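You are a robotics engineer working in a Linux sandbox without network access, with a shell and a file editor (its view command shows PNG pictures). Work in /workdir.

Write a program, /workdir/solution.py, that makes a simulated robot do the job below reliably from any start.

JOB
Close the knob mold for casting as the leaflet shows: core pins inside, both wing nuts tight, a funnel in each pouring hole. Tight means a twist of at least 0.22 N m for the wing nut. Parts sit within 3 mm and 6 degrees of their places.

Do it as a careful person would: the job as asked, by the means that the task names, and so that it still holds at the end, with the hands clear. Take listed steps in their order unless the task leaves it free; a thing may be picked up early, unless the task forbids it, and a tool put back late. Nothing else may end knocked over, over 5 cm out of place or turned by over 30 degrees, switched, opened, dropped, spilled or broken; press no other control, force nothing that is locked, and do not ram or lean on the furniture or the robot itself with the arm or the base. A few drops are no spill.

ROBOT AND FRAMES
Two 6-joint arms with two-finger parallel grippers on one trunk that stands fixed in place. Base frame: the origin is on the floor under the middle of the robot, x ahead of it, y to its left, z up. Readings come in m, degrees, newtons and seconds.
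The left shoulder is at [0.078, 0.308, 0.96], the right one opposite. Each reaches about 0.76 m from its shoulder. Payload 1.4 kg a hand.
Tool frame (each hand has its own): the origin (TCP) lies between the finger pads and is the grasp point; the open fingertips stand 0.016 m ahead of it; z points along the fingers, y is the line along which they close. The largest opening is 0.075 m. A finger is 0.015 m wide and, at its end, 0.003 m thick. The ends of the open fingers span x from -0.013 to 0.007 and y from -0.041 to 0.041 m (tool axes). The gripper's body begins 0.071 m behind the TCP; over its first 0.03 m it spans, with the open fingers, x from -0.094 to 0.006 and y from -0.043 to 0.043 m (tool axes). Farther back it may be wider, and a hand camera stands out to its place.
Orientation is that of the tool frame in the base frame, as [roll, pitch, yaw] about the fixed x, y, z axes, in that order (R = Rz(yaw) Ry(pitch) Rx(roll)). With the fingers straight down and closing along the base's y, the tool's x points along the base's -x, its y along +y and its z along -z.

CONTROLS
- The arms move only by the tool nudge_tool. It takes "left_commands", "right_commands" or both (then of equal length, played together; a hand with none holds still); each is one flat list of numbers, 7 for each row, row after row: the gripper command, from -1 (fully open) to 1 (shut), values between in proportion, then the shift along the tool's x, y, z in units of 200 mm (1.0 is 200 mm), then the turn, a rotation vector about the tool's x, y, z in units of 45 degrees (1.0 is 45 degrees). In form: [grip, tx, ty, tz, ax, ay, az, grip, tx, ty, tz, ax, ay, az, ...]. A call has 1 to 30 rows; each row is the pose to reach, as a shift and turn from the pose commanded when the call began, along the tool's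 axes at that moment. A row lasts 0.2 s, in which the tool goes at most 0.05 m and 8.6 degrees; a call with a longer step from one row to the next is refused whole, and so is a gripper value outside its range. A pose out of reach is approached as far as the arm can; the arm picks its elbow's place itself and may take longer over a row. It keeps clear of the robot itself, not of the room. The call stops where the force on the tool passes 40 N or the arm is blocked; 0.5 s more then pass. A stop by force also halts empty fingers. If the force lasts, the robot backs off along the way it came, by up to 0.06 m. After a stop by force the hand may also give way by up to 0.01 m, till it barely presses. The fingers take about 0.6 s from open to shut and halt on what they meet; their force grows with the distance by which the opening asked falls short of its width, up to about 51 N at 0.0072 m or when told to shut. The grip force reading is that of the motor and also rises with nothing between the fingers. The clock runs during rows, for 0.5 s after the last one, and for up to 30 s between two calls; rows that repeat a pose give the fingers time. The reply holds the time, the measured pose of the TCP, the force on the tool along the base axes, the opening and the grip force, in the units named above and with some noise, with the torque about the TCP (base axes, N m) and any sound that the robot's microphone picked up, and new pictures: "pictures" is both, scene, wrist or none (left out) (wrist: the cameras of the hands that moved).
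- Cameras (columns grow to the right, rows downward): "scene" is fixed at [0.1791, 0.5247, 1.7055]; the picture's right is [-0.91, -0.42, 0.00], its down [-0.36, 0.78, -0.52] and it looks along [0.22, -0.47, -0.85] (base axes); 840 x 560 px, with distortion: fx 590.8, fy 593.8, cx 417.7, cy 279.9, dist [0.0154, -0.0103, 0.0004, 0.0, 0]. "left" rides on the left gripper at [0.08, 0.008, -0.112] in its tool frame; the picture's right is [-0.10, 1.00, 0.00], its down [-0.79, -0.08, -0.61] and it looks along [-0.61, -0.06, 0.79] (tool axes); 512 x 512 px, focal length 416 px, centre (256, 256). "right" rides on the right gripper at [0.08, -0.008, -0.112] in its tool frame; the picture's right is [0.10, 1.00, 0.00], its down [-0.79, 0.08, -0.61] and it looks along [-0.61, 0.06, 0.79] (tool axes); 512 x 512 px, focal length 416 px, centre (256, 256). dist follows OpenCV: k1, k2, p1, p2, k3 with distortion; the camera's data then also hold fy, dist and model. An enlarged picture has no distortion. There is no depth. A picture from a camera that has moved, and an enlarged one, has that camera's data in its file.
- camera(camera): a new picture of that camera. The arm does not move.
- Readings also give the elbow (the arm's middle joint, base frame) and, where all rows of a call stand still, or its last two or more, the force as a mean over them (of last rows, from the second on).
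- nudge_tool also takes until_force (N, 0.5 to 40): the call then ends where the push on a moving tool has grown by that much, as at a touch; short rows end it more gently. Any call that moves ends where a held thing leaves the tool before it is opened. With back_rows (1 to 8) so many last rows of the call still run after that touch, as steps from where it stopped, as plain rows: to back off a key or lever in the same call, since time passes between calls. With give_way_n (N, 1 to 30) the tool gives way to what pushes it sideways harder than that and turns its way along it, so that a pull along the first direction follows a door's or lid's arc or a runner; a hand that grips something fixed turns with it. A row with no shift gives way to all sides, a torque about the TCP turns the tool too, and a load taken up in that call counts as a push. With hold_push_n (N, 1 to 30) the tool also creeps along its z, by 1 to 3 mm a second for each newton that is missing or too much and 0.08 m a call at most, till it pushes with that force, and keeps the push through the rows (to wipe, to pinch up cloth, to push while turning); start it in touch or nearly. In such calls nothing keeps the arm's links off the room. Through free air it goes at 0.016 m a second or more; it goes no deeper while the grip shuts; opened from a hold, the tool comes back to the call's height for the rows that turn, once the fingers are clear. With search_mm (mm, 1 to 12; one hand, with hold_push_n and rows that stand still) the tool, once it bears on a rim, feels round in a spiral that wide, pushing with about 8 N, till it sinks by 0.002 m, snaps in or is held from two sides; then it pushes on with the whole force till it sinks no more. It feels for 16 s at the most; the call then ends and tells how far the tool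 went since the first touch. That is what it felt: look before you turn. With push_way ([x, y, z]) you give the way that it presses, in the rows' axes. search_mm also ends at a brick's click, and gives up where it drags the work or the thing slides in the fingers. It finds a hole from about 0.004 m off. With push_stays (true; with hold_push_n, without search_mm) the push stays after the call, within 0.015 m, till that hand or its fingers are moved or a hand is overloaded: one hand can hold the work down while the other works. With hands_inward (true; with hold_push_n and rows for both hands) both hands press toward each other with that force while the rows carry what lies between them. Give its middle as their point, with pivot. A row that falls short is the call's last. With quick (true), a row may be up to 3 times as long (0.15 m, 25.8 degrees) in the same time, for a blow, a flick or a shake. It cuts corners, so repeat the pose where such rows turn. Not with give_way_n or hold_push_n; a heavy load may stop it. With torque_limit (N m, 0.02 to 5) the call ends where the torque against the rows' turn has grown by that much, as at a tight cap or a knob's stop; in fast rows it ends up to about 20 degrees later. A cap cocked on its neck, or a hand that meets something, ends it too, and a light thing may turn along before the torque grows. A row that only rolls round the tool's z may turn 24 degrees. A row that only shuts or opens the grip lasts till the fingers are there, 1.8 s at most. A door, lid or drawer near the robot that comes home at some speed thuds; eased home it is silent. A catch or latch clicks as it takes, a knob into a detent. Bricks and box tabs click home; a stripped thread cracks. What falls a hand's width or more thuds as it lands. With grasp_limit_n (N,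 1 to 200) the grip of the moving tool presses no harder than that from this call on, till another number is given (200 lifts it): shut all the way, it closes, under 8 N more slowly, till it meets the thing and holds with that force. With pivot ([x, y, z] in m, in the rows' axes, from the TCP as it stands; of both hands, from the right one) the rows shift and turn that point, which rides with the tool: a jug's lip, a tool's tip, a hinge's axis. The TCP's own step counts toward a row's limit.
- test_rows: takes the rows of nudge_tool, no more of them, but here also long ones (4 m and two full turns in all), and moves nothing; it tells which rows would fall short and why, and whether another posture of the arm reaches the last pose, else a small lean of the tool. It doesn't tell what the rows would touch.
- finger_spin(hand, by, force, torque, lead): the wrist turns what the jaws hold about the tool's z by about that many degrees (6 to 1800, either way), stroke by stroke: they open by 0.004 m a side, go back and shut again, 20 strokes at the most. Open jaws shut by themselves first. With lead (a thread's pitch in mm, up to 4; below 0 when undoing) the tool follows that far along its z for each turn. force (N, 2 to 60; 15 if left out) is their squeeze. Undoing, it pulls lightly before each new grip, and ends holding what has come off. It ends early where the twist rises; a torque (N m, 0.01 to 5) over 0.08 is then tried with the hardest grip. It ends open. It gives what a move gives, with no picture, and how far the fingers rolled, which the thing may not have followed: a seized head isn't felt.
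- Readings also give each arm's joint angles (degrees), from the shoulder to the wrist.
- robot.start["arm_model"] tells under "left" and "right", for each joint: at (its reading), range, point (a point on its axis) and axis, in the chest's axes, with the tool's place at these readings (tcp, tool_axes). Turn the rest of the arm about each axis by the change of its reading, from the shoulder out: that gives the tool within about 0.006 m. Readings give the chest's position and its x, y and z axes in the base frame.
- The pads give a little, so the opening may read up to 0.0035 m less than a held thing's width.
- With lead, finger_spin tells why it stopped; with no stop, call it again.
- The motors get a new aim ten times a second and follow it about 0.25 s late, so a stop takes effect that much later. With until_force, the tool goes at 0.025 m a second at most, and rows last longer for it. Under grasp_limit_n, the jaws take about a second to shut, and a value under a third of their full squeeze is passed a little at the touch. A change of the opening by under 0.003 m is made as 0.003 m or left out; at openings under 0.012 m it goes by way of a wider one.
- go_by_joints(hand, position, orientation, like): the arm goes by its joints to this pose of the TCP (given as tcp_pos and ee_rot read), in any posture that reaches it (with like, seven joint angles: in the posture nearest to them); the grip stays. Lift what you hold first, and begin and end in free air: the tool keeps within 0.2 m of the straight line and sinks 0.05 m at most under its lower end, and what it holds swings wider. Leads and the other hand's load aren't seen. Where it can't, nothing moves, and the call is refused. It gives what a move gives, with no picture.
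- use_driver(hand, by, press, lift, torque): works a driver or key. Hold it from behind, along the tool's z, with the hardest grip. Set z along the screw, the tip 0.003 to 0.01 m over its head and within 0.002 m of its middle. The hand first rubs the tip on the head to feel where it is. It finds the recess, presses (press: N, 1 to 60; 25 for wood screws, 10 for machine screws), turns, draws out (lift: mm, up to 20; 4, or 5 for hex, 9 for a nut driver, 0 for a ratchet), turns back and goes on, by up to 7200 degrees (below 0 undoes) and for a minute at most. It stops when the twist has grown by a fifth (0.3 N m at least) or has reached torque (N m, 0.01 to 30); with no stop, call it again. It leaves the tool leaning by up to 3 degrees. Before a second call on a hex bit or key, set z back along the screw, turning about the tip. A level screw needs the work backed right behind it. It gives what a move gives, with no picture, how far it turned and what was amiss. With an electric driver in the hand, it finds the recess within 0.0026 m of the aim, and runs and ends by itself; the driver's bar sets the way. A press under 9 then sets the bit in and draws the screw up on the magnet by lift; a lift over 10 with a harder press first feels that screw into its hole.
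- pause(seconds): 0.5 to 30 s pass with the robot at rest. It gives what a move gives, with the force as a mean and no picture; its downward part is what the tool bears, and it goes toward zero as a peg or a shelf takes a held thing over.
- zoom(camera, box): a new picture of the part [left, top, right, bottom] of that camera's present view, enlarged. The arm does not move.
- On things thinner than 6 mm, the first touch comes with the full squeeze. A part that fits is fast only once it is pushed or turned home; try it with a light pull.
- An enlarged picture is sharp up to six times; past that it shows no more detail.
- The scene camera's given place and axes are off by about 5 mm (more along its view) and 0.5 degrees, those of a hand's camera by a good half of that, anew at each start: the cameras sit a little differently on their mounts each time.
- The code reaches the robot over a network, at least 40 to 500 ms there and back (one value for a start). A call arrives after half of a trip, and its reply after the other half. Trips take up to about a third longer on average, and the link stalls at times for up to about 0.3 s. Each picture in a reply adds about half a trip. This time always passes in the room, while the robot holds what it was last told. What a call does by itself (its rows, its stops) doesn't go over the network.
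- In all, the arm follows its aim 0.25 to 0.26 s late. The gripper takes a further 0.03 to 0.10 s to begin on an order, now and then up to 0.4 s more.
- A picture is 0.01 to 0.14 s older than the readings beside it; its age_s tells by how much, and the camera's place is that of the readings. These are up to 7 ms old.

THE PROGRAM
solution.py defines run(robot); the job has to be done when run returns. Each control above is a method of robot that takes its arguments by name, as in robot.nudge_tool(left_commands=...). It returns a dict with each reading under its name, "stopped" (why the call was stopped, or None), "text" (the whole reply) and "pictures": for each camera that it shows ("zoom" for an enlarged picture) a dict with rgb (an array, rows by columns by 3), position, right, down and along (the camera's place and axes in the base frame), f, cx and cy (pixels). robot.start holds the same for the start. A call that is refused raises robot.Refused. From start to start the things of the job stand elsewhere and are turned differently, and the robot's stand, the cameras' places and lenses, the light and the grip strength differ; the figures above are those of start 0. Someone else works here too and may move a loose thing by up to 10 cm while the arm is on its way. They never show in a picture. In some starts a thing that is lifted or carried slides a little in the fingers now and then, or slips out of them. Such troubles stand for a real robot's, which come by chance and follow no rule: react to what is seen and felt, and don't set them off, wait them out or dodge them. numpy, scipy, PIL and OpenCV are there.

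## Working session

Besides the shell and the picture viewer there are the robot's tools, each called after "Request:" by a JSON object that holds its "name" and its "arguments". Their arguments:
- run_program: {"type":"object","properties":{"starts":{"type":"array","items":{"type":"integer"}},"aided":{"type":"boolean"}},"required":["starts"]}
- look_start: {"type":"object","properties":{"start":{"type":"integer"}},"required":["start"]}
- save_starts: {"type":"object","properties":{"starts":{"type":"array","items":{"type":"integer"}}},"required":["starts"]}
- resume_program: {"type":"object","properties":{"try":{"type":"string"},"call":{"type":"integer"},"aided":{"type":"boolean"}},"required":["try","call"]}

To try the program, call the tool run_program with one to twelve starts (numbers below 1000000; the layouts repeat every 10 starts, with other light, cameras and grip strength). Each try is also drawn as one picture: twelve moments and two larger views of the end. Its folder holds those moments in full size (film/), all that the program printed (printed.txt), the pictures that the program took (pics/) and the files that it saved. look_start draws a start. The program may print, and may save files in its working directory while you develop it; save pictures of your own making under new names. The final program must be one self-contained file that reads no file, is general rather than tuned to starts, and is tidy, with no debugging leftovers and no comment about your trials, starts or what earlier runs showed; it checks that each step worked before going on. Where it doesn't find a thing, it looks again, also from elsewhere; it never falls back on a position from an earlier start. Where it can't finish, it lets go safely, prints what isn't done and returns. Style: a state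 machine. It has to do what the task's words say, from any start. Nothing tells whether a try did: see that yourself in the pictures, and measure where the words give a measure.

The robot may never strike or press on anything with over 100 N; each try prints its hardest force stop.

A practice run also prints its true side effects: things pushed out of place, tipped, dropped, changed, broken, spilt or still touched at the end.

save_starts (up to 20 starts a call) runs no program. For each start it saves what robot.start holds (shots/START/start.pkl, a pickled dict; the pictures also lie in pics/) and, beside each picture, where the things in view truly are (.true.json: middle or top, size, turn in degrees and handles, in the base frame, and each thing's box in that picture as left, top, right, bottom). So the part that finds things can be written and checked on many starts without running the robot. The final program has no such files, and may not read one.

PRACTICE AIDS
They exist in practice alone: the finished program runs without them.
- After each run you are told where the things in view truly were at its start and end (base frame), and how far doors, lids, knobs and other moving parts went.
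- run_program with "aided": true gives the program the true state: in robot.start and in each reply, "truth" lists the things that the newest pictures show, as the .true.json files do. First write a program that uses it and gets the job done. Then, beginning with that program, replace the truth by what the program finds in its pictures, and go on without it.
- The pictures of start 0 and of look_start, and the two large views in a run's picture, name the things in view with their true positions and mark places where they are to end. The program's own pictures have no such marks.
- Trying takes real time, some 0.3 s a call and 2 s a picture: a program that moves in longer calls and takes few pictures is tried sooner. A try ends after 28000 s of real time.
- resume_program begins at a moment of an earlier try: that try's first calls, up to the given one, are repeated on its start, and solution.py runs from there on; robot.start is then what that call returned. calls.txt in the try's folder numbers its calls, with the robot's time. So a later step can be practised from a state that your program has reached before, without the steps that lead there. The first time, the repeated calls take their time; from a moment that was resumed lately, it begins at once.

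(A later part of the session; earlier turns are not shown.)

View /workdir/v/m0.png

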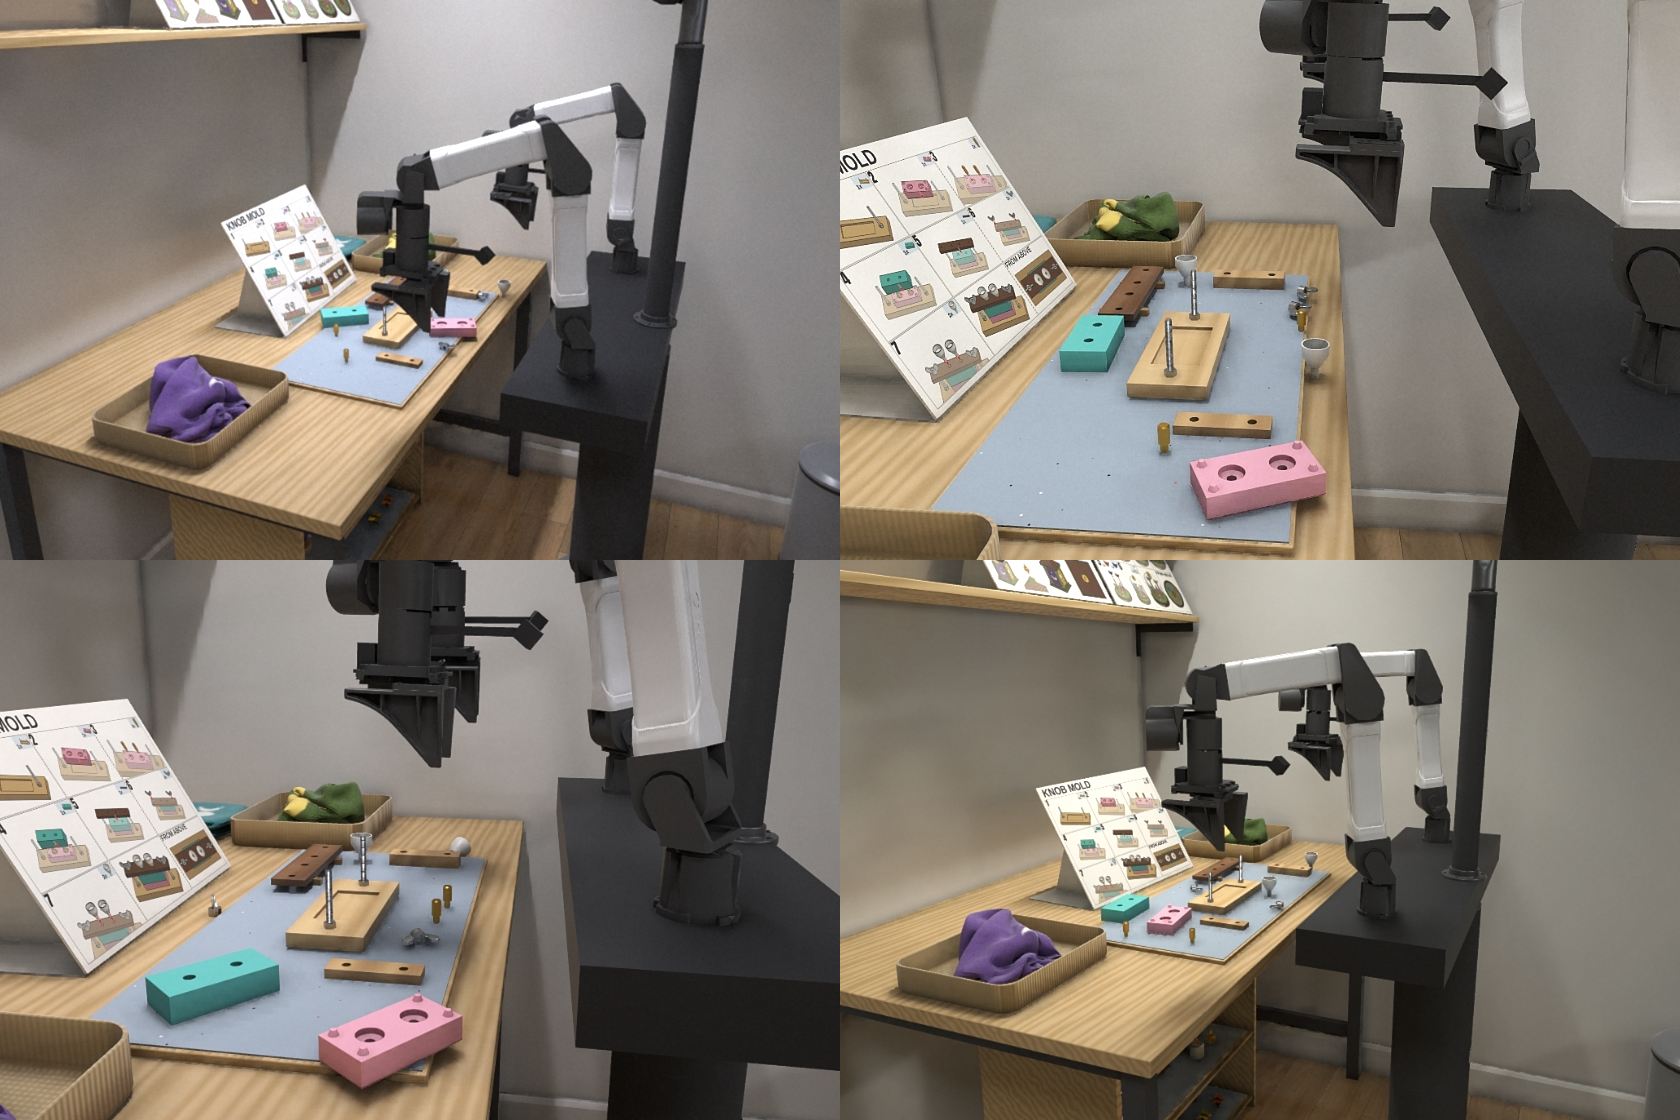

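View /workdir/v/m1.png

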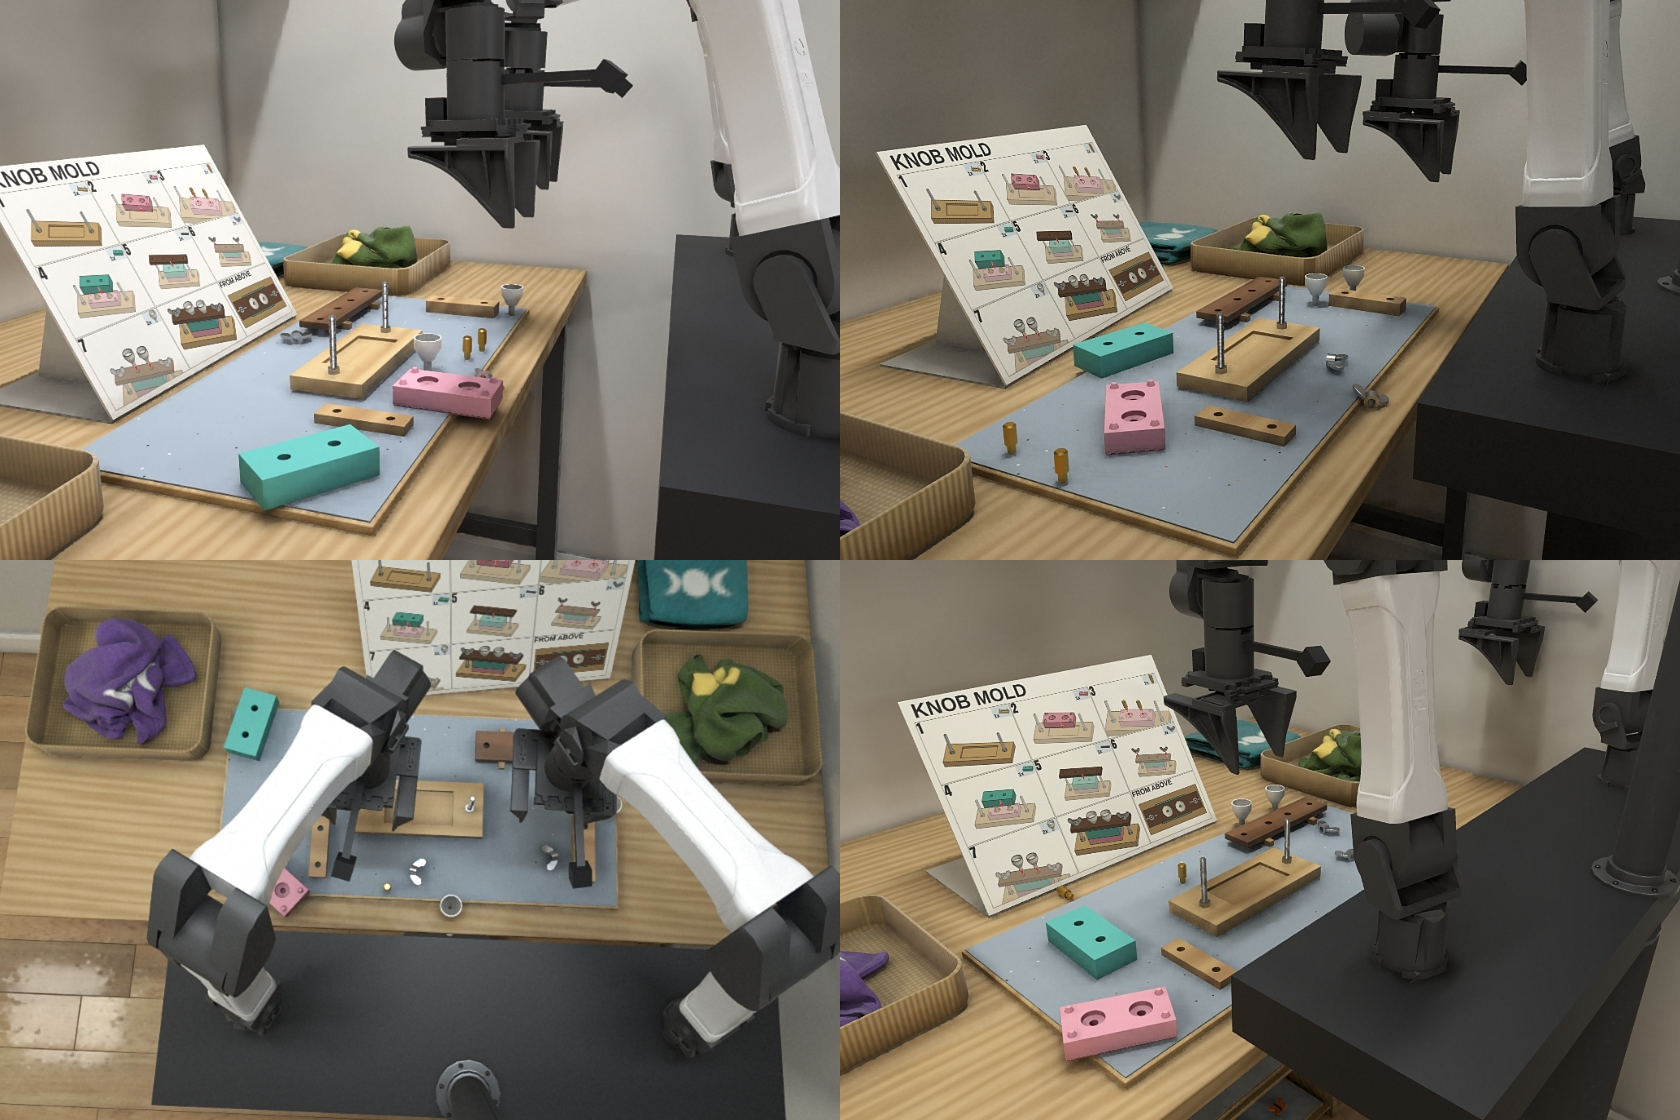

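```bash
cd /workdir; python3 -c "
import json,pickle
for s in range(8,20):
    d=json.load(open(f'shots/{s}/pics/000_scene.true.json'))
    st=pickle.load(open(f'shots/{s}/start.pkl','rb'))
    print('---',s, st['left_tcp_pos'],st['right_tcp_pos'],st['chest position'],st['pictures']['scene']['position'], st['pictures']['scene']['f'])
    if s in (8,9,10,13):
      for t in d['things']: print('  ',{k:v for k,v in t.items() if k not in ('box',)} or '')
"
```

```text
--- 8 [0.3344, 0.2114, 0.9722] [0.2899, -0.4186, 0.9701] [-0.0, 0.0, 0.9598] [-0.2058  0.7972  1.2423] 702.9
   {'name': 'pink mold half', 'centre': [0.284, 0.476, 0.765], 'size': [0.11, 0.056, 0.029], 'yaw': -120.0, 'tilt': 0, 'foot_top_z': [0.751, 0.78]}
   {'name': 'teal mold half', 'centre': [0.425, 0.409, 0.765], 'size': [0.11, 0.056, 0.028], 'yaw': 177.0, 'tilt': 0, 'foot_top_z': [0.751, 0.779]}
   {'name': 'clamp plate', 'centre': [0.485, -0.005, 0.766], 'size': [0.2, 0.05, 0.01], 'yaw': -90.0, 'tilt': 0, 'foot_top_z': [0.761, 0.771]}
   {'name': 'core pin', 'centre': [0.574, 0.347, 0.746], 'size': [0.012, 0.012, 0.03], 'yaw': 89.0, 'tilt': 90, 'foot_top_z': [0.738, 0.754]}
   {'name': 'small funnel', 'centre': [0.552, 0.012, 0.762], 'size': [0.034, 0.034, 0.045], 'yaw': 79.0, 'tilt': 0, 'foot_top_z': [0.74, 0.785]}
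   {'name': 'core pin', 'centre': [0.467, 0.223, 0.766], 'size': [0.012, 0.012, 0.03], 'yaw': -44.0, 'tilt': 0, 'foot_top_z': [0.751, 0.781]}
   {'name': 'small funnel', 'centre': [0.553, -0.075, 0.762], 'size': [0.034, 0.034, 0.045], 'yaw': -5.0, 'tilt': 0, 'foot_top_z': [0.74, 0.785]}
   {'name': 'wing nut', 'centre': [0.336, 0.002, 0.759], 'size': [0.044, 0.017, 0.023], 'yaw': 61.0, 'tilt': 90, 'foot_top_z': [0.751, 0.768]}
   {'name': 'wing nut', 'centre': [0.419, -0.05, 0.759], 'size': [0.044, 0.017, 0.023], 'yaw': -9.0, 'tilt': 90, 'foot_top_z': [0.751, 0.768]}
   {'name': 'clamp base', 'centre': [0.375, 0.185, 0.795], 'size': [0.21, 0.09, 0.088], 'yaw': -90.0, 'tilt': 0, 'foot_top_z': [0.751, 0.839]}
   {'name': 'mold project board', 'centre': [0.385, 0.185, 0.755], 'size': [0.66, 0.32, 0.03], 'yaw': -90.0, 'tilt': 0, 'foot_top_z': [0.74, 0.77]}
   {'name': 'green t-shirt', 'centre': [0.565, -0.324, 0.775], 'corners': [[0.476, -0.32, 0.77], [0.606, -0.429, 0.746], [0.671, -0.295, 0.75], [0.545, -0.21, 0.757]], 'top_z': 0.84, 'own_corners': [[0.522, -0.324, 0.745], [0.565, -0.34, 0.745], [0.614, -0.404, 0.745], [0.554, -0.218, 0.747]], 'lies_open': 0.2, 'neck': [0.616, -0.299, 0.745]}
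   {'name': 'shirt basket', 'centre': [0.57, -0.32, 0.765], 'size': [0.29, 0.25, 0.05], 'yaw': -90.0, 'tilt': 0, 'foot_top_z': [0.74, 0.79]}
   {'name': 'mold leaflet', 'centre': [0.693, 0.238, 0.873], 'size': [0.42, 0.193, 0.265], 'yaw': -91.0, 'tilt': 0, 'foot_top_z': [0.74, 1.005]}
--- 9 [0.2689, 0.45, 0.9703] [0.2529, -0.4727, 1.0194] [-0.0, 0.0, 0.9602] [0.1505 1.2239 1.1355] 754.0
   {'name': 'pink mold half', 'centre': [0.416, 0.362, 0.765], 'size': [0.11, 0.056, 0.029], 'yaw': -178.0, 'tilt': 0, 'foot_top_z': [0.751, 0.78]}
   {'name': 'teal mold half', 'centre': [0.568, 0.155, 0.765], 'size': [0.11, 0.056, 0.028], 'yaw': 90.0, 'tilt': 0, 'foot_top_z': [0.751, 0.779]}
   {'name': 'clamp plate', 'centre': [0.535, -0.155, 0.766], 'size': [0.2, 0.05, 0.01], 'yaw': -90.0, 'tilt': 0, 'foot_top_z': [0.761, 0.771]}
   {'name': 'core pin', 'centre': [0.504, -0.031, 0.766], 'size': [0.012, 0.012, 0.03], 'yaw': 89.0, 'tilt': 0, 'foot_top_z': [0.751, 0.781]}
   {'name': 'small funnel', 'centre': [0.385, -0.13, 0.773], 'size': [0.034, 0.034, 0.045], 'yaw': -165.0, 'tilt': 0, 'foot_top_z': [0.751, 0.796]}
   {'name': 'core pin', 'centre': [0.507, 0.148, 0.766], 'size': [0.012, 0.012, 0.03], 'yaw': -50.0, 'tilt': 0, 'foot_top_z': [0.751, 0.781]}
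   {'name': 'small funnel', 'centre': [0.249, -0.256, 0.752], 'size': [0.034, 0.034, 0.045], 'yaw': 93.0, 'tilt': 70, 'foot_top_z': [0.721, 0.782]}
   {'name': 'wing nut', 'centre': [0.437, -0.122, 0.759], 'size': [0.044, 0.017, 0.023], 'yaw': -98.0, 'tilt': 90, 'foot_top_z': [0.751, 0.768]}
   {'name': 'wing nut', 'centre': [0.341, 0.007, 0.759], 'size': [0.044, 0.017, 0.023], 'yaw': 31.0, 'tilt': 90, 'foot_top_z': [0.751, 0.768]}
   {'name': 'purple t-shirt', 'centre': [0.625, 0.544, 0.775], 'corners': [[0.519, 0.515, 0.75], [0.645, 0.43, 0.757], [0.715, 0.54, 0.77], [0.584, 0.65, 0.746]], 'top_z': 0.84, 'own_corners': [[0.668, 0.544, 0.745], [0.625, 0.56, 0.745], [0.576, 0.624, 0.745], [0.636, 0.438, 0.747]], 'lies_open': 0.2, 'neck': [0.575, 0.519, 0.745]}
   {'name': 'shirt basket', 'centre': [0.62, 0.54, 0.765], 'size': [0.29, 0.25, 0.05], 'yaw': -90.0, 'tilt': 0, 'foot_top_z': [0.74, 0.79]}
   {'name': 'green t-shirt', 'centre': [0.615, -0.474, 0.775], 'corners': [[0.525, -0.47, 0.77], [0.656, -0.58, 0.746], [0.721, -0.445, 0.75], [0.595, -0.36, 0.757]], 'top_z': 0.84, 'own_corners': [[0.572, -0.474, 0.745], [0.615, -0.49, 0.745], [0.664, -0.554, 0.745], [0.604, -0.368, 0.747]], 'lies_open': 0.2, 'neck': [0.665, -0.449, 0.745]}
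--- 10 [0.2592, 0.0876, 1.0116] [0.3393, -0.2024, 0.973] [0.0001, -0.0, 0.96] [0.1639 0.84   1.1959] 754.0
   {'name': 'pink mold half', 'centre': [0.387, -0.032, 0.765], 'size': [0.11, 0.056, 0.029], 'yaw': -30.0, 'tilt': 0, 'foot_top_z': [0.751, 0.78]}
   {'name': 'teal mold half', 'centre': [0.666, 0.273, 0.765], 'size': [0.11, 0.056, 0.028], 'yaw': 137.0, 'tilt': 0, 'foot_top_z': [0.751, 0.779]}
   {'name': 'clamp plate', 'centre': [0.635, -0.155, 0.766], 'size': [0.2, 0.05, 0.01], 'yaw': -90.0, 'tilt': 0, 'foot_top_z': [0.761, 0.771]}
   {'name': 'core pin', 'centre': [0.377, 0.13, 0.766], 'size': [0.012, 0.012, 0.03], 'yaw': -135.0, 'tilt': 0, 'foot_top_z': [0.751, 0.781]}
   {'name': 'small funnel', 'centre': [0.414, -0.204, 0.773], 'size': [0.034, 0.034, 0.045], 'yaw': 139.0, 'tilt': 0, 'foot_top_z': [0.751, 0.796]}
   {'name': 'core pin', 'centre': [0.623, 0.017, 0.766], 'size': [0.012, 0.012, 0.03], 'yaw': -171.0, 'tilt': 0, 'foot_top_z': [0.751, 0.781]}
   {'name': 'small funnel', 'centre': [0.368, -0.277, 0.762], 'size': [0.034, 0.034, 0.045], 'yaw': 20.0, 'tilt': 0, 'foot_top_z': [0.74, 0.785]}
   {'name': 'wing nut', 'centre': [0.401, 0.058, 0.759], 'size': [0.044, 0.017, 0.023], 'yaw': 171.0, 'tilt': 90, 'foot_top_z': [0.751, 0.768]}
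   {'name': 'wing nut', 'centre': [0.572, 0.176, 0.759], 'size': [0.044, 0.017, 0.023], 'yaw': 177.0, 'tilt': 90, 'foot_top_z': [0.751, 0.768]}
   {'name': 'clamp base', 'centre': [0.525, 0.035, 0.795], 'size': [0.21, 0.09, 0.088], 'yaw': -90.0, 'tilt': 0, 'foot_top_z': [0.751, 0.839]}
   {'name': 'mold project board', 'centre': [0.535, 0.035, 0.755], 'size': [0.66, 0.32, 0.03], 'yaw': -90.0, 'tilt': 0, 'foot_top_z': [0.74, 0.77]}
--- 11 [0.2927, 0.4178, 0.9706] [0.3247, -0.2201, 1.0047] [-0.0002, 0.0, 0.96] [0.2137 0.9486 1.0983] 754.0
--- 12 [0.3094, 0.123, 0.9736] [0.2614, -0.0749, 1.0152] [-0.0001, 0.0, 0.96] [0.037  0.8357 1.0823] 754.0
--- 13 [0.2968, 0.1571, 0.9734] [0.299, -0.1491, 0.9729] [0.0002, 0.0001, 0.96] [0.058  0.8676 1.1892] 720.4
   {'name': 'pink mold half', 'centre': [0.308, 0.387, 0.765], 'size': [0.11, 0.056, 0.029], 'yaw': -128.0, 'tilt': 0, 'foot_top_z': [0.751, 0.78]}
   {'name': 'teal mold half', 'centre': [0.496, 0.318, 0.765], 'size': [0.11, 0.056, 0.028], 'yaw': 50.0, 'tilt': 0, 'foot_top_z': [0.751, 0.779]}
   {'name': 'clamp plate', 'centre': [0.535, -0.105, 0.766], 'size': [0.2, 0.05, 0.01], 'yaw': -90.0, 'tilt': 0, 'foot_top_z': [0.761, 0.771]}
   {'name': 'core pin', 'centre': [0.315, 0.077, 0.766], 'size': [0.012, 0.012, 0.03], 'yaw': -64.0, 'tilt': 0, 'foot_top_z': [0.751, 0.781]}
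   {'name': 'small funnel', 'centre': [0.472, -0.176, 0.773], 'size': [0.034, 0.034, 0.045], 'yaw': 168.0, 'tilt': 0, 'foot_top_z': [0.751, 0.796]}
   {'name': 'core pin', 'centre': [0.309, 0.018, 0.766], 'size': [0.012, 0.012, 0.03], 'yaw': 14.0, 'tilt': 0, 'foot_top_z': [0.751, 0.781]}
   {'name': 'small funnel', 'centre': [0.332, -0.265, 0.752], 'size': [0.034, 0.034, 0.045], 'yaw': -27.0, 'tilt': 70, 'foot_top_z': [0.724, 0.779]}
   {'name': 'wing nut', 'centre': [0.323, 0.154, 0.759], 'size': [0.044, 0.017, 0.023], 'yaw': -154.0, 'tilt': 90, 'foot_top_z': [0.751, 0.768]}
   {'name': 'wing nut', 'centre': [0.61, 0.069, 0.751], 'size': [0.044, 0.017, 0.023], 'yaw': -59.0, 'tilt': 0, 'foot_top_z': [0.74, 0.763]}
   {'name': 'clamp base', 'centre': [0.425, 0.085, 0.795], 'size': [0.21, 0.09, 0.088], 'yaw': -90.0, 'tilt': 0, 'foot_top_z': [0.751, 0.839]}
   {'name': 'mold project board', 'centre': [0.435, 0.085, 0.755], 'size': [0.66, 0.32, 0.03], 'yaw': -90.0, 'tilt': 0, 'foot_top_z': [0.74, 0.77]}
--- 14 [0.2737, 0.4496, 1.0243] [0.2976, -0.1499, 1.0122] [0.0001, -0.0, 0.96] [-0.3611  0.9674  1.3103] 754.0
--- 15 [0.3204, 0.0915, 0.9745] [0.3054, -0.1324, 0.9731] [-0.0, 0.0, 0.9601] [0.2566 0.8786 1.1441] 745.3
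--- 16 [0.2216, 0.5035, 1.0177] [0.2729, -0.0244, 0.9967] [0.0001, -0.0, 0.9599] [0.1439 0.9981 1.0658] 754.0
--- 17 [0.34, 0.2021, 0.9731] [0.3136, -0.1118, 0.9731] [-0.0002, -0.0001, 0.9599] [-0.0564  0.055   2.1215] 754.0
--- 18 [0.3157, 0.2381, 0.9723] [0.261, -0.0771, 0.9942] [0.0002, -0.0001, 0.96] [-0.0954  0.9547  1.1569] 754.0
--- 19 [0.3125, 0.1171, 0.9735] [0.2965, -0.1536, 1.0226] [-0.0002, 0.0001, 0.9601] [0.0637 0.8693 1.1551] 754.0
```

```bash
cd /workdir; cat > solution.py <<'EOF'
import numpy as np
from PIL import Image
def run(robot):
    tr = robot.start['truth']
    print(type(tr)); print(tr)
    def z(box, name):
        r = robot.zoom(camera='scene', box=box)
        p = r['pictures']['zoom']
        print(name, {k:(v.shape if k=='rgb' else v) for k,v in p.items()})
        Image.fromarray(p['rgb']).save(name+'.png')
    z([20,120,340,400],'leaf')
    z([30,150,200,290],'leaf1')
    z([150,140,310,290],'leaf2')
    z([60,250,230,400],'leaf3')
    z([180,240,340,380],'leaf4')
    z([330,260,490,400],'base')
    z([470,320,590,420],'nuts')
    z([230,340,350,460],'pink')
    z([150,400,250,500],'pins')
    z([450,250,540,320],'fun')
EOF
```

```text
(no output)
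```

Request:
{"name": "run_program", "arguments": {"starts": [6], "aided": true}}

```text
start 6: the program ran to its end; ended at 10 s after 10 calls; force stops 0; side effects: none; picture: runs/002_start6/film.png
truly, at the start (base frame, m): pink mold half middle [0.458, 0.388, 0.765], turned 126.0 degrees; teal mold half middle [0.573, 0.245, 0.765], turned 73.0 degrees; clamp plate middle [0.535, -0.005, 0.766], turned -90.0 degrees; core pin middle [0.53, 0.483, 0.766], turned 121.0 degrees; small funnel middle [0.444, -0.063, 0.773], turned 97.0 degrees; core pin middle [0.454, 0.501, 0.766], turned 146.0 degrees; small funnel middle [0.41, -0.135, 0.773], turned -102.0 degrees; wing nut middle [0.329, 0.154, 0.759], turned -79.0 degrees; wing nut middle [0.267, 0.209, 0.75], turned 25.0 degrees; clamp base middle [0.425, 0.185, 0.795], turned -90.0 degrees; mold project board middle [0.435, 0.185, 0.755], turned -90.0 degrees
truly, at the end (base frame, m): pink mold half middle [0.458, 0.388, 0.765], turned 126.0 degrees; teal mold half middle [0.573, 0.245, 0.765], turned 73.0 degrees; clamp plate middle [0.535, -0.005, 0.766], turned -90.0 degrees; core pin middle [0.53, 0.483, 0.766], turned 121.0 degrees; small funnel middle [0.444, -0.063, 0.773], turned 97.0 degrees; core pin middle [0.454, 0.501, 0.766], turned 146.0 degrees; small funnel middle [0.41, -0.135, 0.773], turned -102.0 degrees; wing nut middle [0.329, 0.154, 0.759], turned -79.0 degrees; wing nut middle [0.267, 0.209, 0.75], turned 25.0 degrees; clamp base middle [0.425, 0.185, 0.795], turned -90.0 degrees; mold project board middle [0.435, 0.185, 0.755], turned -90.0 degrees
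626]), 'along': array([ 0.4261, -0.8632, -0.2708]), 'f': 1528.0, 'cx': 860.9, 'cy': 322.1, 'age_s': 0.095, 'rgb': (564, 840, 3)}
leaf1 {'position': array([0.0438, 0.9508, 1.0969]), 'right': array([-0.8967, -0.4427,  0.    ]), 'down': array([-0.1199,  0.2429, -0.9626]), 'along': array([ 0.4261, -0.8632, -0.2708]), 'f': 3059.7, 'cx': 1645.0, 'cy': 523.7, 'age_s': 0.098, 'rgb': (564, 840, 3)}
leaf2 {'position': array([0.0438, 0.9508, 1.0969]), 'right': array([-0.8967, -0.4427,  0.    ]), 'down': array([-0.1199,  0.2429, -0.9626]), 'along': array([ 0.4261, -0.8632, -0.2708]), 'f': 2851.8, 'cx': 1128.8, 'cy': 526.2, 'age_s': 0.088, 'rgb': (564, 840, 3)}
leaf3 {'position': array([0.0438, 0.9508, 1.0969]), 'right': array([-0.8967, -0.4427,  0.    ]), 'down': array([-0.1199,  0.2429, -0.9626]), 'along': array([ 0.4261, -0.8632, -0.2708]), 'f': 2854.9, 'cx': 1450.0, 'cy': 112.6, 'age_s': 0.088, 'rgb': (564, 840, 3)}
leaf4 {'position': array([0.0438, 0.9508, 1.0969]), 'right': array([-0.8967, -0.4427,  0.    ]), 'down': array([-0.1199,  0.2429, -0.9626]), 'along': array([ 0.4261, -0.8632, -0.2708]), 'f': 3054.3, 'cx': 1057.9, 'cy': 160.8, 'age_s': 0.098, 'rgb': (564, 840, 3)}
base {'position': array([0.0438, 0.9508, 1.0969]), 'right': array([-0.8967, -0.4427,  0.    ]), 'down': array([-0.1199,  0.2429, -0.9626]), 'along': array([ 0.4261, -0.8632, -0.2708]), 'f': 3056.1, 'cx': 450.9, 'cy': 80.1, 'age_s': 0.098, 'rgb': (564, 840, 3)}
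nuts {'position': array([0.0438, 0.9508, 1.0969]), 'right': array([-0.8967, -0.4427,  0.    ]), 'down': array([-0.1199,  0.2429, -0.9626]), 'along': array([ 0.4261, -0.8632, -0.2708]), 'f': 4276.5, 'cx': -216.6, 'cy': -225.9, 'age_s': 0.091, 'rgb': (564, 840, 3)}
pink {'position': array([0.0438, 0.9508, 1.0969]), 'right': array([-0.8967, -0.4427,  0.    ]), 'down': array([-0.1199,  0.2429, -0.9626]), 'along': array([ 0.4261, -0.8632, -0.2708]), 'f': 3567.1, 'cx': 1023.3, 'cy': -282.4, 'age_s': 0.068, 'rgb': (564, 840, 3)}
pins {'position': array([0.0438, 0.9508, 1.0969]), 'right': array([-0.8967, -0.4427,  0.    ]), 'down': array([-0.1199,  0.2429, -0.9626]), 'along': array([ 0.4261, -0.8632, -0.2708]), 'f': 4283.5, 'cx': 1653.9, 'cy': -677.2, 'age_s': 0.091, 'rgb': (564, 840, 3)}
fun {'position': array([0.0438, 0.9508, 1.0969]), 'right': array([-0.8967, -0.4427,  0.    ]), 'down': array([-0.1199,  0.2429, -0.9626]), 'along': array([ 0.4261, -0.8632, -0.2708]), 'f': 6108.6, 'cx': -206.1, 'cy': 241.0, 'age_s': 0.091, 'rgb': (564, 840, 3)}
```

```bash
cd /workdir; ls -R runs/002_start6; head -c 1500 runs/002_start6/printed.txt; cat runs/002_start6/calls.txt; cat > mont.py <<'EOF'
import sys
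from PIL import Image
def mont(files,out,cols=2,scale=1.0):
    ims=[Image.open(f).convert('RGB') if isinstance(f,str) else f for f in files]
    ims=[i.resize((int(i.width*scale),int(i.height*scale)),Image.LANCZOS) if scale!=1 else i for i in ims]
    w=max(i.width for i in ims);h=max(i.height for i in ims)
    rows=(len(ims)+cols-1)//cols
    W=Image.new('RGB',(w*cols,h*rows))
    for k,i in enumerate(ims): W.paste(i,((k%cols)*w,(k//cols)*h))
    W.save(out)
if __name__=='__main__':
    mont(sys.argv[4:],sys.argv[1],int(sys.argv[2]),float(sys.argv[3]))
EOF
R=runs/002_start6; python3 mont.py v/a.png 2 1 $R/leaf[1-4].png;  python3 mont.py v/b.png 2 1 $R/{base,nuts,pink,pins,fun}.png
```

```text
runs/002_start6:
base.png
calls.txt
film
film.png
fun.png
leaf.png
leaf1.png
leaf2.png
leaf3.png
leaf4.png
nuts.png
pics
pink.png
pins.png
printed.txt
solution.py

runs/002_start6/film:
00_0s.png
01_0s.png
02_0s.png
03_6s.png
04_6s.png
05_6s.png
06_6s.png
07_6s.png
08_6s.png
09_10s.png
10_10s.png
11_10s.png

runs/002_start6/pics:
000_left.json
000_left.png
000_right.json
000_right.png
000_scene.json
000_scene.png
001_zoom.json
001_zoom.png
002_zoom.json
002_zoom.png
003_zoom.json
003_zoom.png
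004_zoom.json
004_zoom.png
005_zoom.json
005_zoom.png
006_zoom.json
006_zoom.png
008_zoom.json
008_zoom.png
009_zoom.json
009_zoom.png
010_zoom.json
010_zoom.png
011_zoom.json
011_zoom.png
<class 'list'>
[{'name': 'pink mold half', 'centre': [0.458, 0.388, 0.765], 'size': [0.11, 0.056, 0.029], 'yaw': 126.0, 'tilt': 0, 'foot_top_z': [0.751, 0.78]}, {'name': 'teal mold half', 'centre': [0.573, 0.245, 0.765], 'size': [0.11, 0.056, 0.028], 'yaw': 73.0, 'tilt': 0, 'foot_top_z': [0.751, 0.779]}, {'name': 'clamp plate', 'centre': [0.535, -0.005, 0.766], 'size': [0.2, 0.05, 0.01], 'yaw': -90.0, 'tilt': 0, 'foot_top_z': [0.761, 0.771]}, {'name': 'core pin', 'centre': [0.53, 0.483, 0.766], 'size': [0.012, 0.012, 0.03], 'yaw': 121.0, 'tilt': 0, 'foot_top_z': [0.751, 0.781]}, {'name': 'small funnel', 'centre': [0.444, -0.063, 0.773], 'size': [0.034, 0.034, 0.045], 'yaw': 97.0, 'tilt': 0, 'foot_top_z': [0.751, 0.796]}, {'name': 'core pin', 'centre': [0.454, 0.501, 0.766], 'size': [0.012, 0.012, 0.03], 'yaw': 146.0, 'tilt': 0, 'foot_top_z': [0.751, 0.781]}, {'name': 'small funnel', 'centre': [0.41, -0.135, 0.773], 'size': [0.034, 0.034, 0.045], 'yaw': -102.0, 'tilt': 0, 'foot_top_z': [0.751, 0.796]}, {'name': 'wing nut', 'centre': [0.329, 0.154, 0.759], 'size': [0.044, 0.017, 0.023], 'yaw': -79.0, 'tilt': 90, 'foot_top_z': [0.751, 0.768]}, {'name': 'wing nut', 'centre': [0.267, 0.209, 0.75], 'size': [0.044, 0.017, 0.023], 'yaw': 25.0, 'tilt': 81, 'foot_top_z': [0.732, 0.768]}, {'name': 'clamp base', 'centre': [0.425, 0.185, 0.795], 'size': [0.21, 0.09, 0.088], 'yaw': -90.0, 'tilt': 0, 'foot_top_z': [0.751, 0.839]}, {'name': 'mold project board', 'centre': [0.435, 0.185, 0.751 0.3 s zoom
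2 1.4 s zoom
3 2.5 s zoom
4 3.5 s zoom
5 4.5 s zoom
6 5.5 s zoom
7 6.5 s zoom
8 7.5 s zoom
9 8.6 s zoom
10 9.6 s zoom
```

View /workdir/v/a.png

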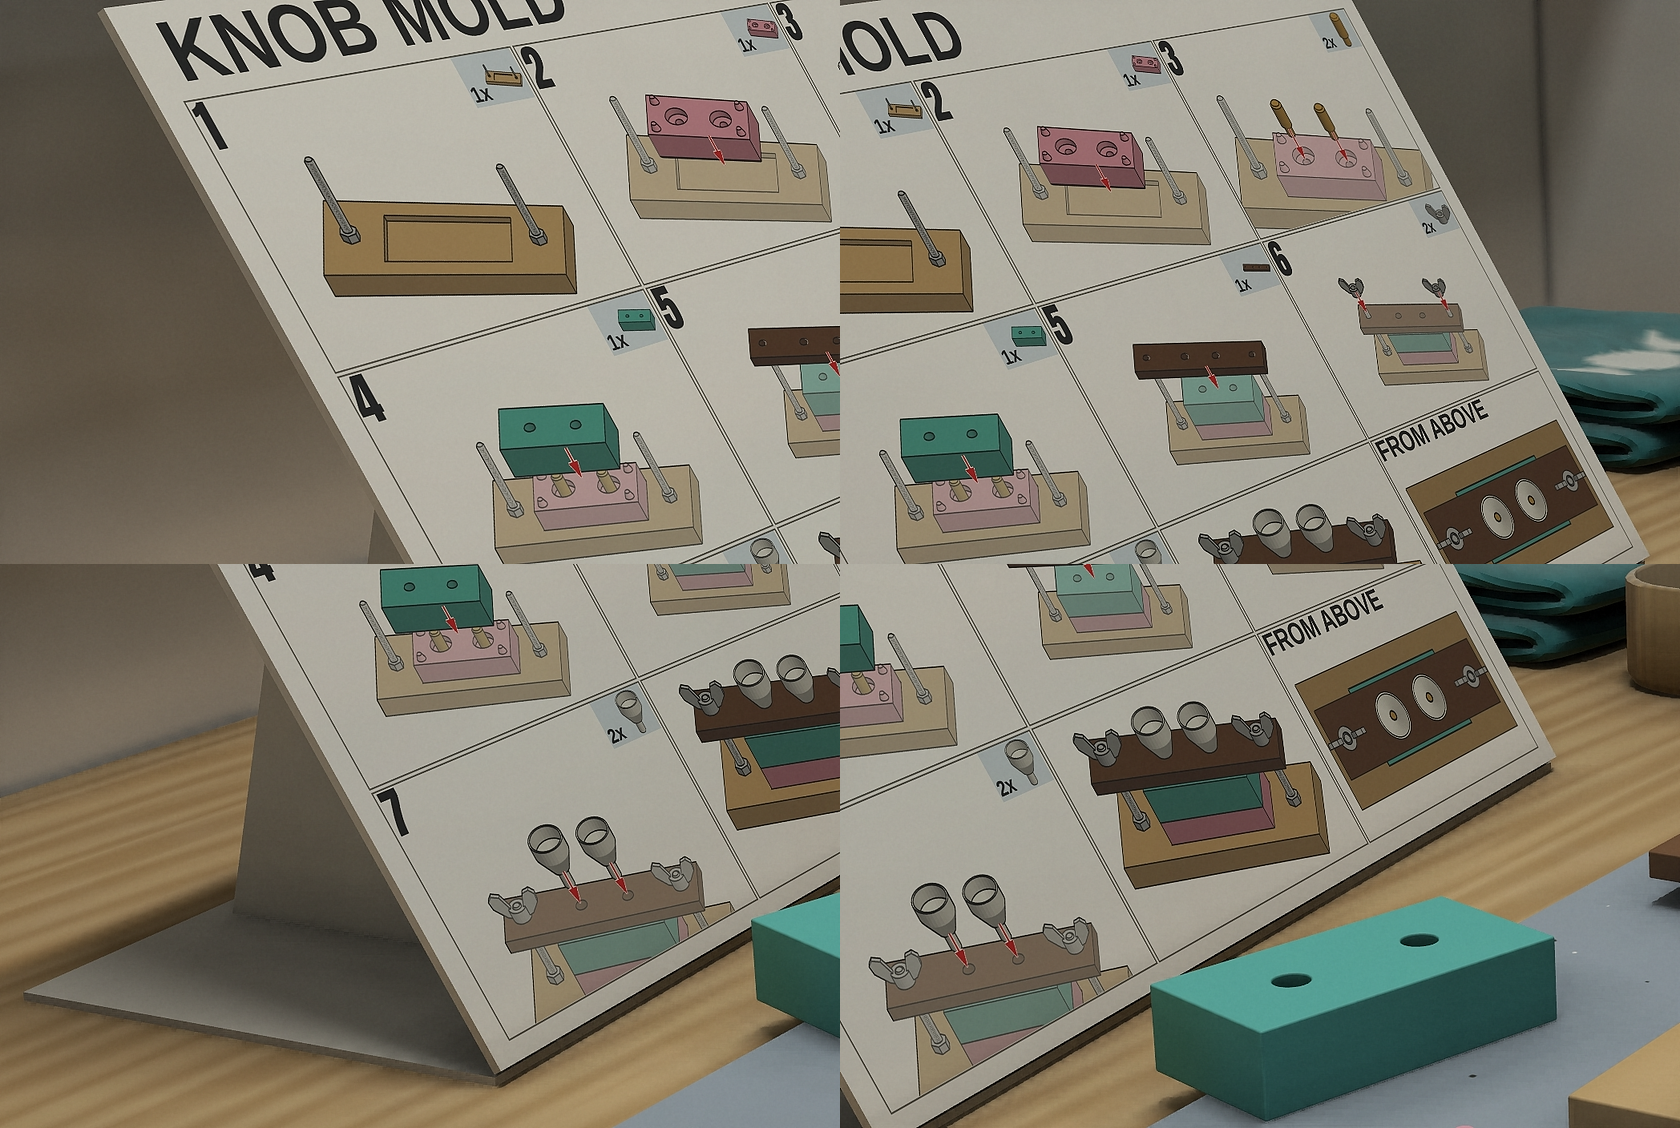

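View /workdir/v/b.png

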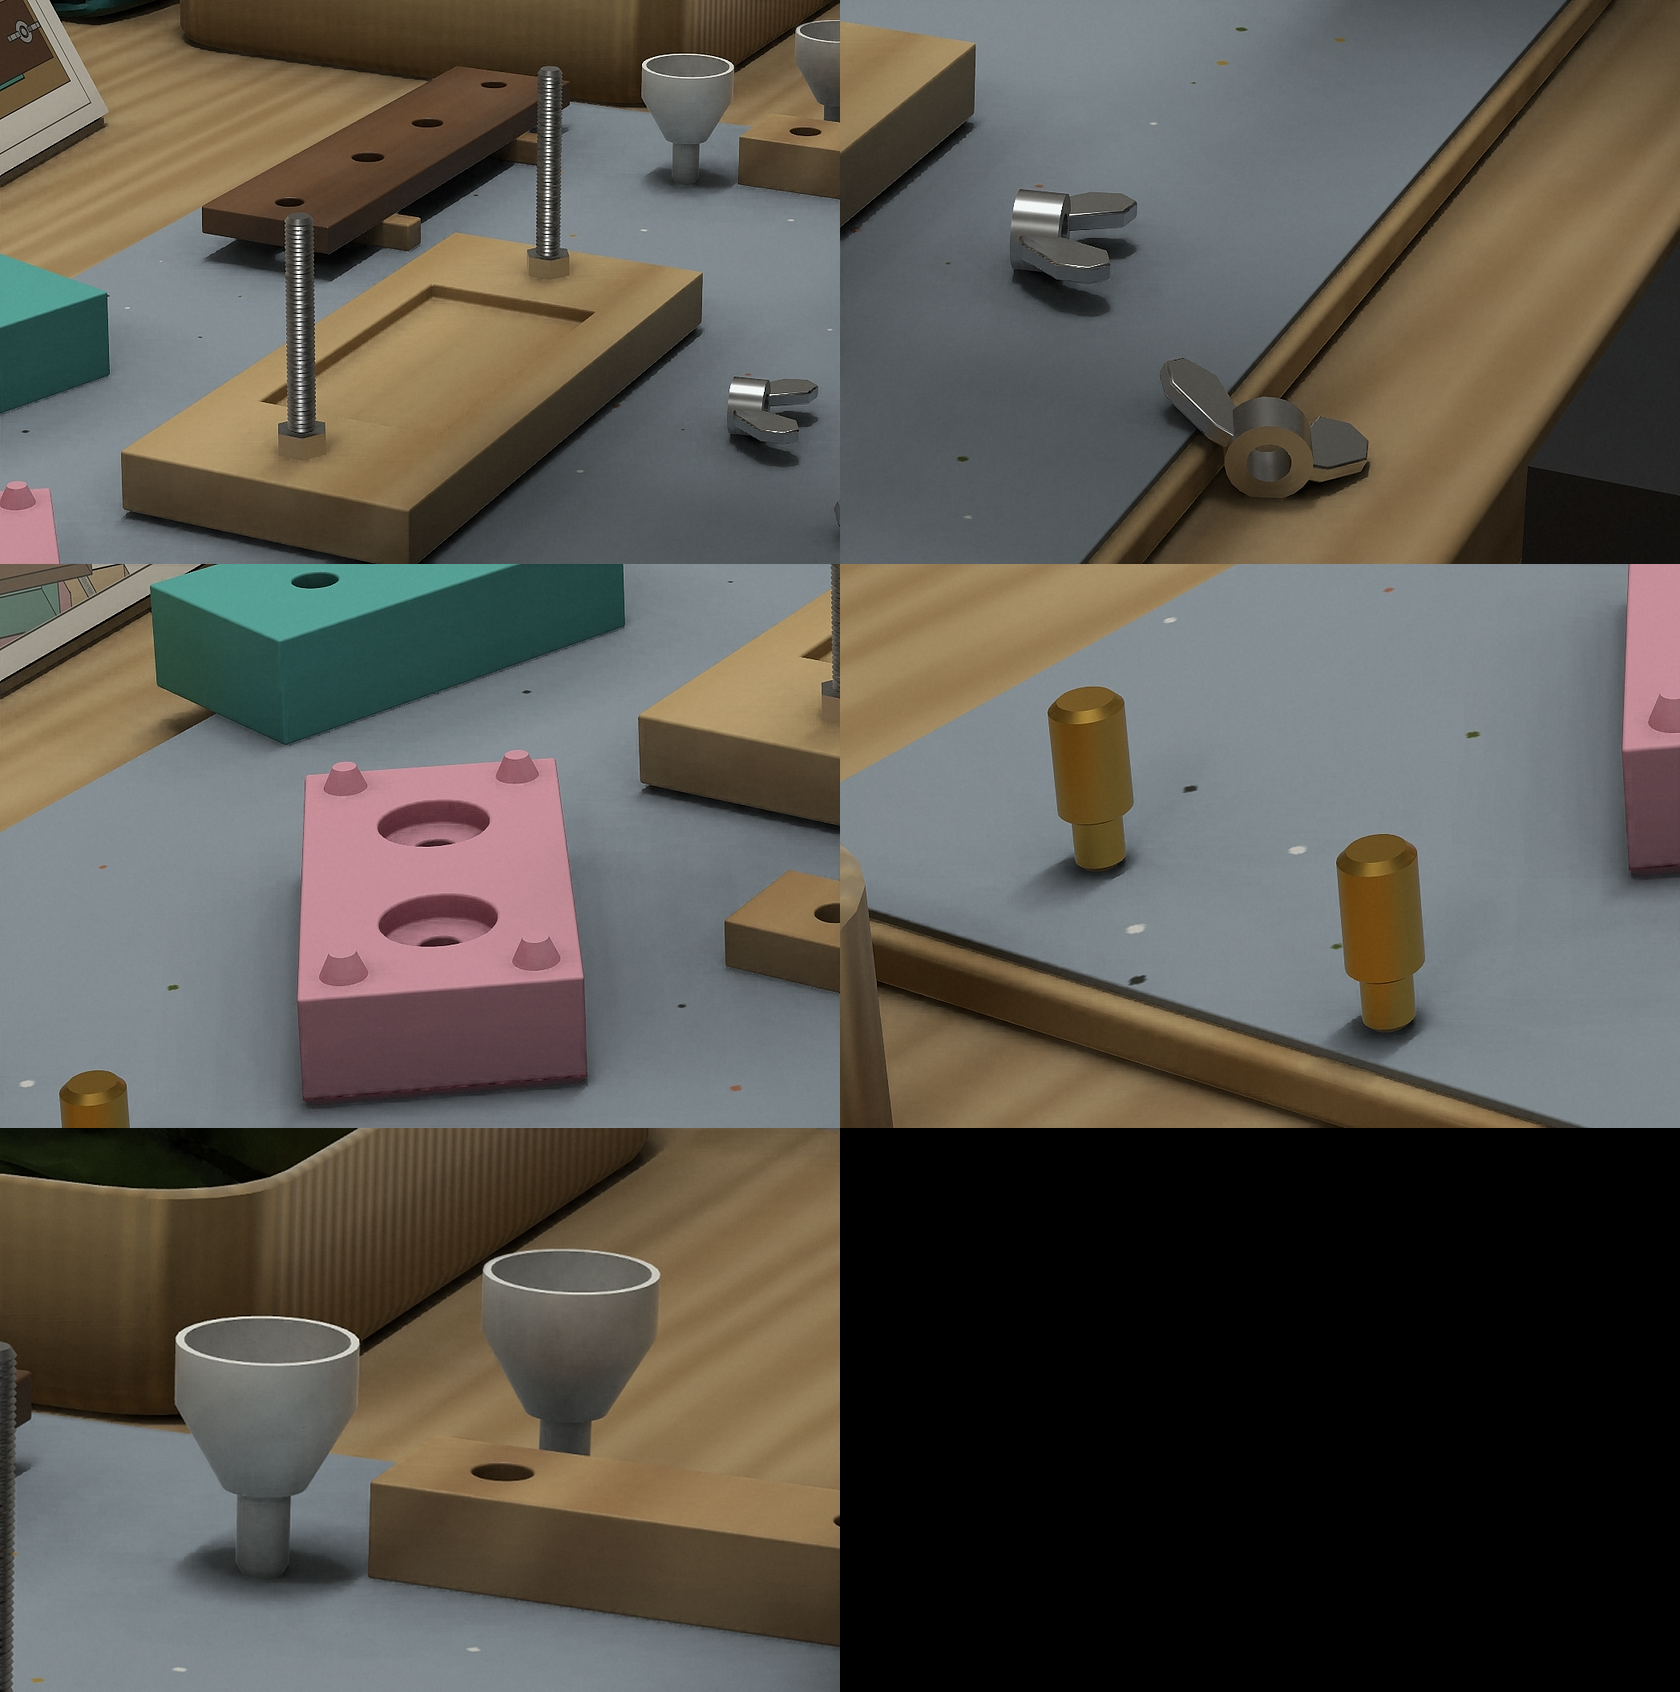

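```bash
cd /workdir; mkdir -p src
cat > solution.py <<'EOF'
import numpy as np, pickle, time, os
from scipy.spatial.transform import Rotation as Rot
LOG=[]
def pose(r,h):
    return np.array(r[h+'_tcp_pos']), Rot.from_euler('xyz',r[h+'_ee_rot'],degrees=True).as_matrix()
def run(robot):
    print(os.getcwd(), os.path.exists('/workdir/mont.py'), [a for a in dir(robot) if not a.startswith('_')])
    st=robot.start
    cmd={h:pose(st,h) for h in ('left','right')}
    def move(h,p,R,grip=-1,hold=0,pic='none',tag='',speed=0.03):
        p0,R0=cmd[h]
        d=R0.T@(np.array(p)-p0); w=Rot.from_matrix(R0.T@R).as_rotvec()
        n=int(max(1,np.ceil(np.linalg.norm(d)/speed),np.ceil(np.degrees(np.linalg.norm(w))/7)))
        rows=[]
        for i in list(range(1,n+1))+[n]*hold:
            rows+=[grip]+list(d*i/n/0.2)+list(np.degrees(w)*i/n/45)
        r=robot.nudge_tool(**{h+'_commands':[float(x) for x in rows]},pictures=pic)
        cmd[h]=(np.array(p,float),R)
        pm,Rm=pose(r,h)
        LOG.append(dict(h=h,cmd=cmd[h],r={k:v for k,v in r.items() if k!='pictures'},tag=tag,pics={c:{k:v for k,v in q.items() if k!='rgb'} for c,q in r.get('pictures',{}).items()}))
        print(tag,r['clock'],np.round((pm-p)*1000,1),np.round(np.degrees(Rot.from_matrix(Rm@R.T).as_rotvec()),2),r[h+'_ft_force'],r['stopped'])
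        return r
    def ori(yaw,pitch): # yaw about z, pitch outward
        return Rot.from_euler('z',yaw,degrees=True).as_matrix()@Rot.from_euler('y',-pitch,degrees=True).as_matrix()@np.diag([-1.,1,-1])
    move('right',[0.27,-0.3,1.0],ori(0,0))
    r=move('left',[0.40,0.19,0.92],ori(0,0),pic='both',tag='A')
    print(r['text']); print(r.keys())
    p=np.array([0.40,0.19,0.92])
    move('left',p,ori(0,0),hold=3,tag='hold')
    for ax in range(3):
        for s in [1]*8+[-1]*12+[1]*4:
            p=p.copy();p[ax]+=0.001*s
            move('left',p,ori(0,0),tag='ax%d %d'%(ax,s))
    for k,(pp,y,pt) in enumerate([([0.36,0.19,0.95],0,-25),([0.42,0.19,0.87],0,0),([0.42,0.19,0.87],-45,0),([0.42,0.19,0.87],-90,0),([0.42,0.19,0.87],-90,20),([0.42,0.19,0.90],0,30),([0.42,0.19,0.87],45,0),([0.45,0.38,0.85],0,0),([0.35,0.15,0.82],0,0)]):
        r=move('left',pp,ori(y,pt),pic='both',tag='B%d'%k)
    pickle.dump(LOG,open('log.pkl','wb'))
EOF
```

```text
(no output)
```

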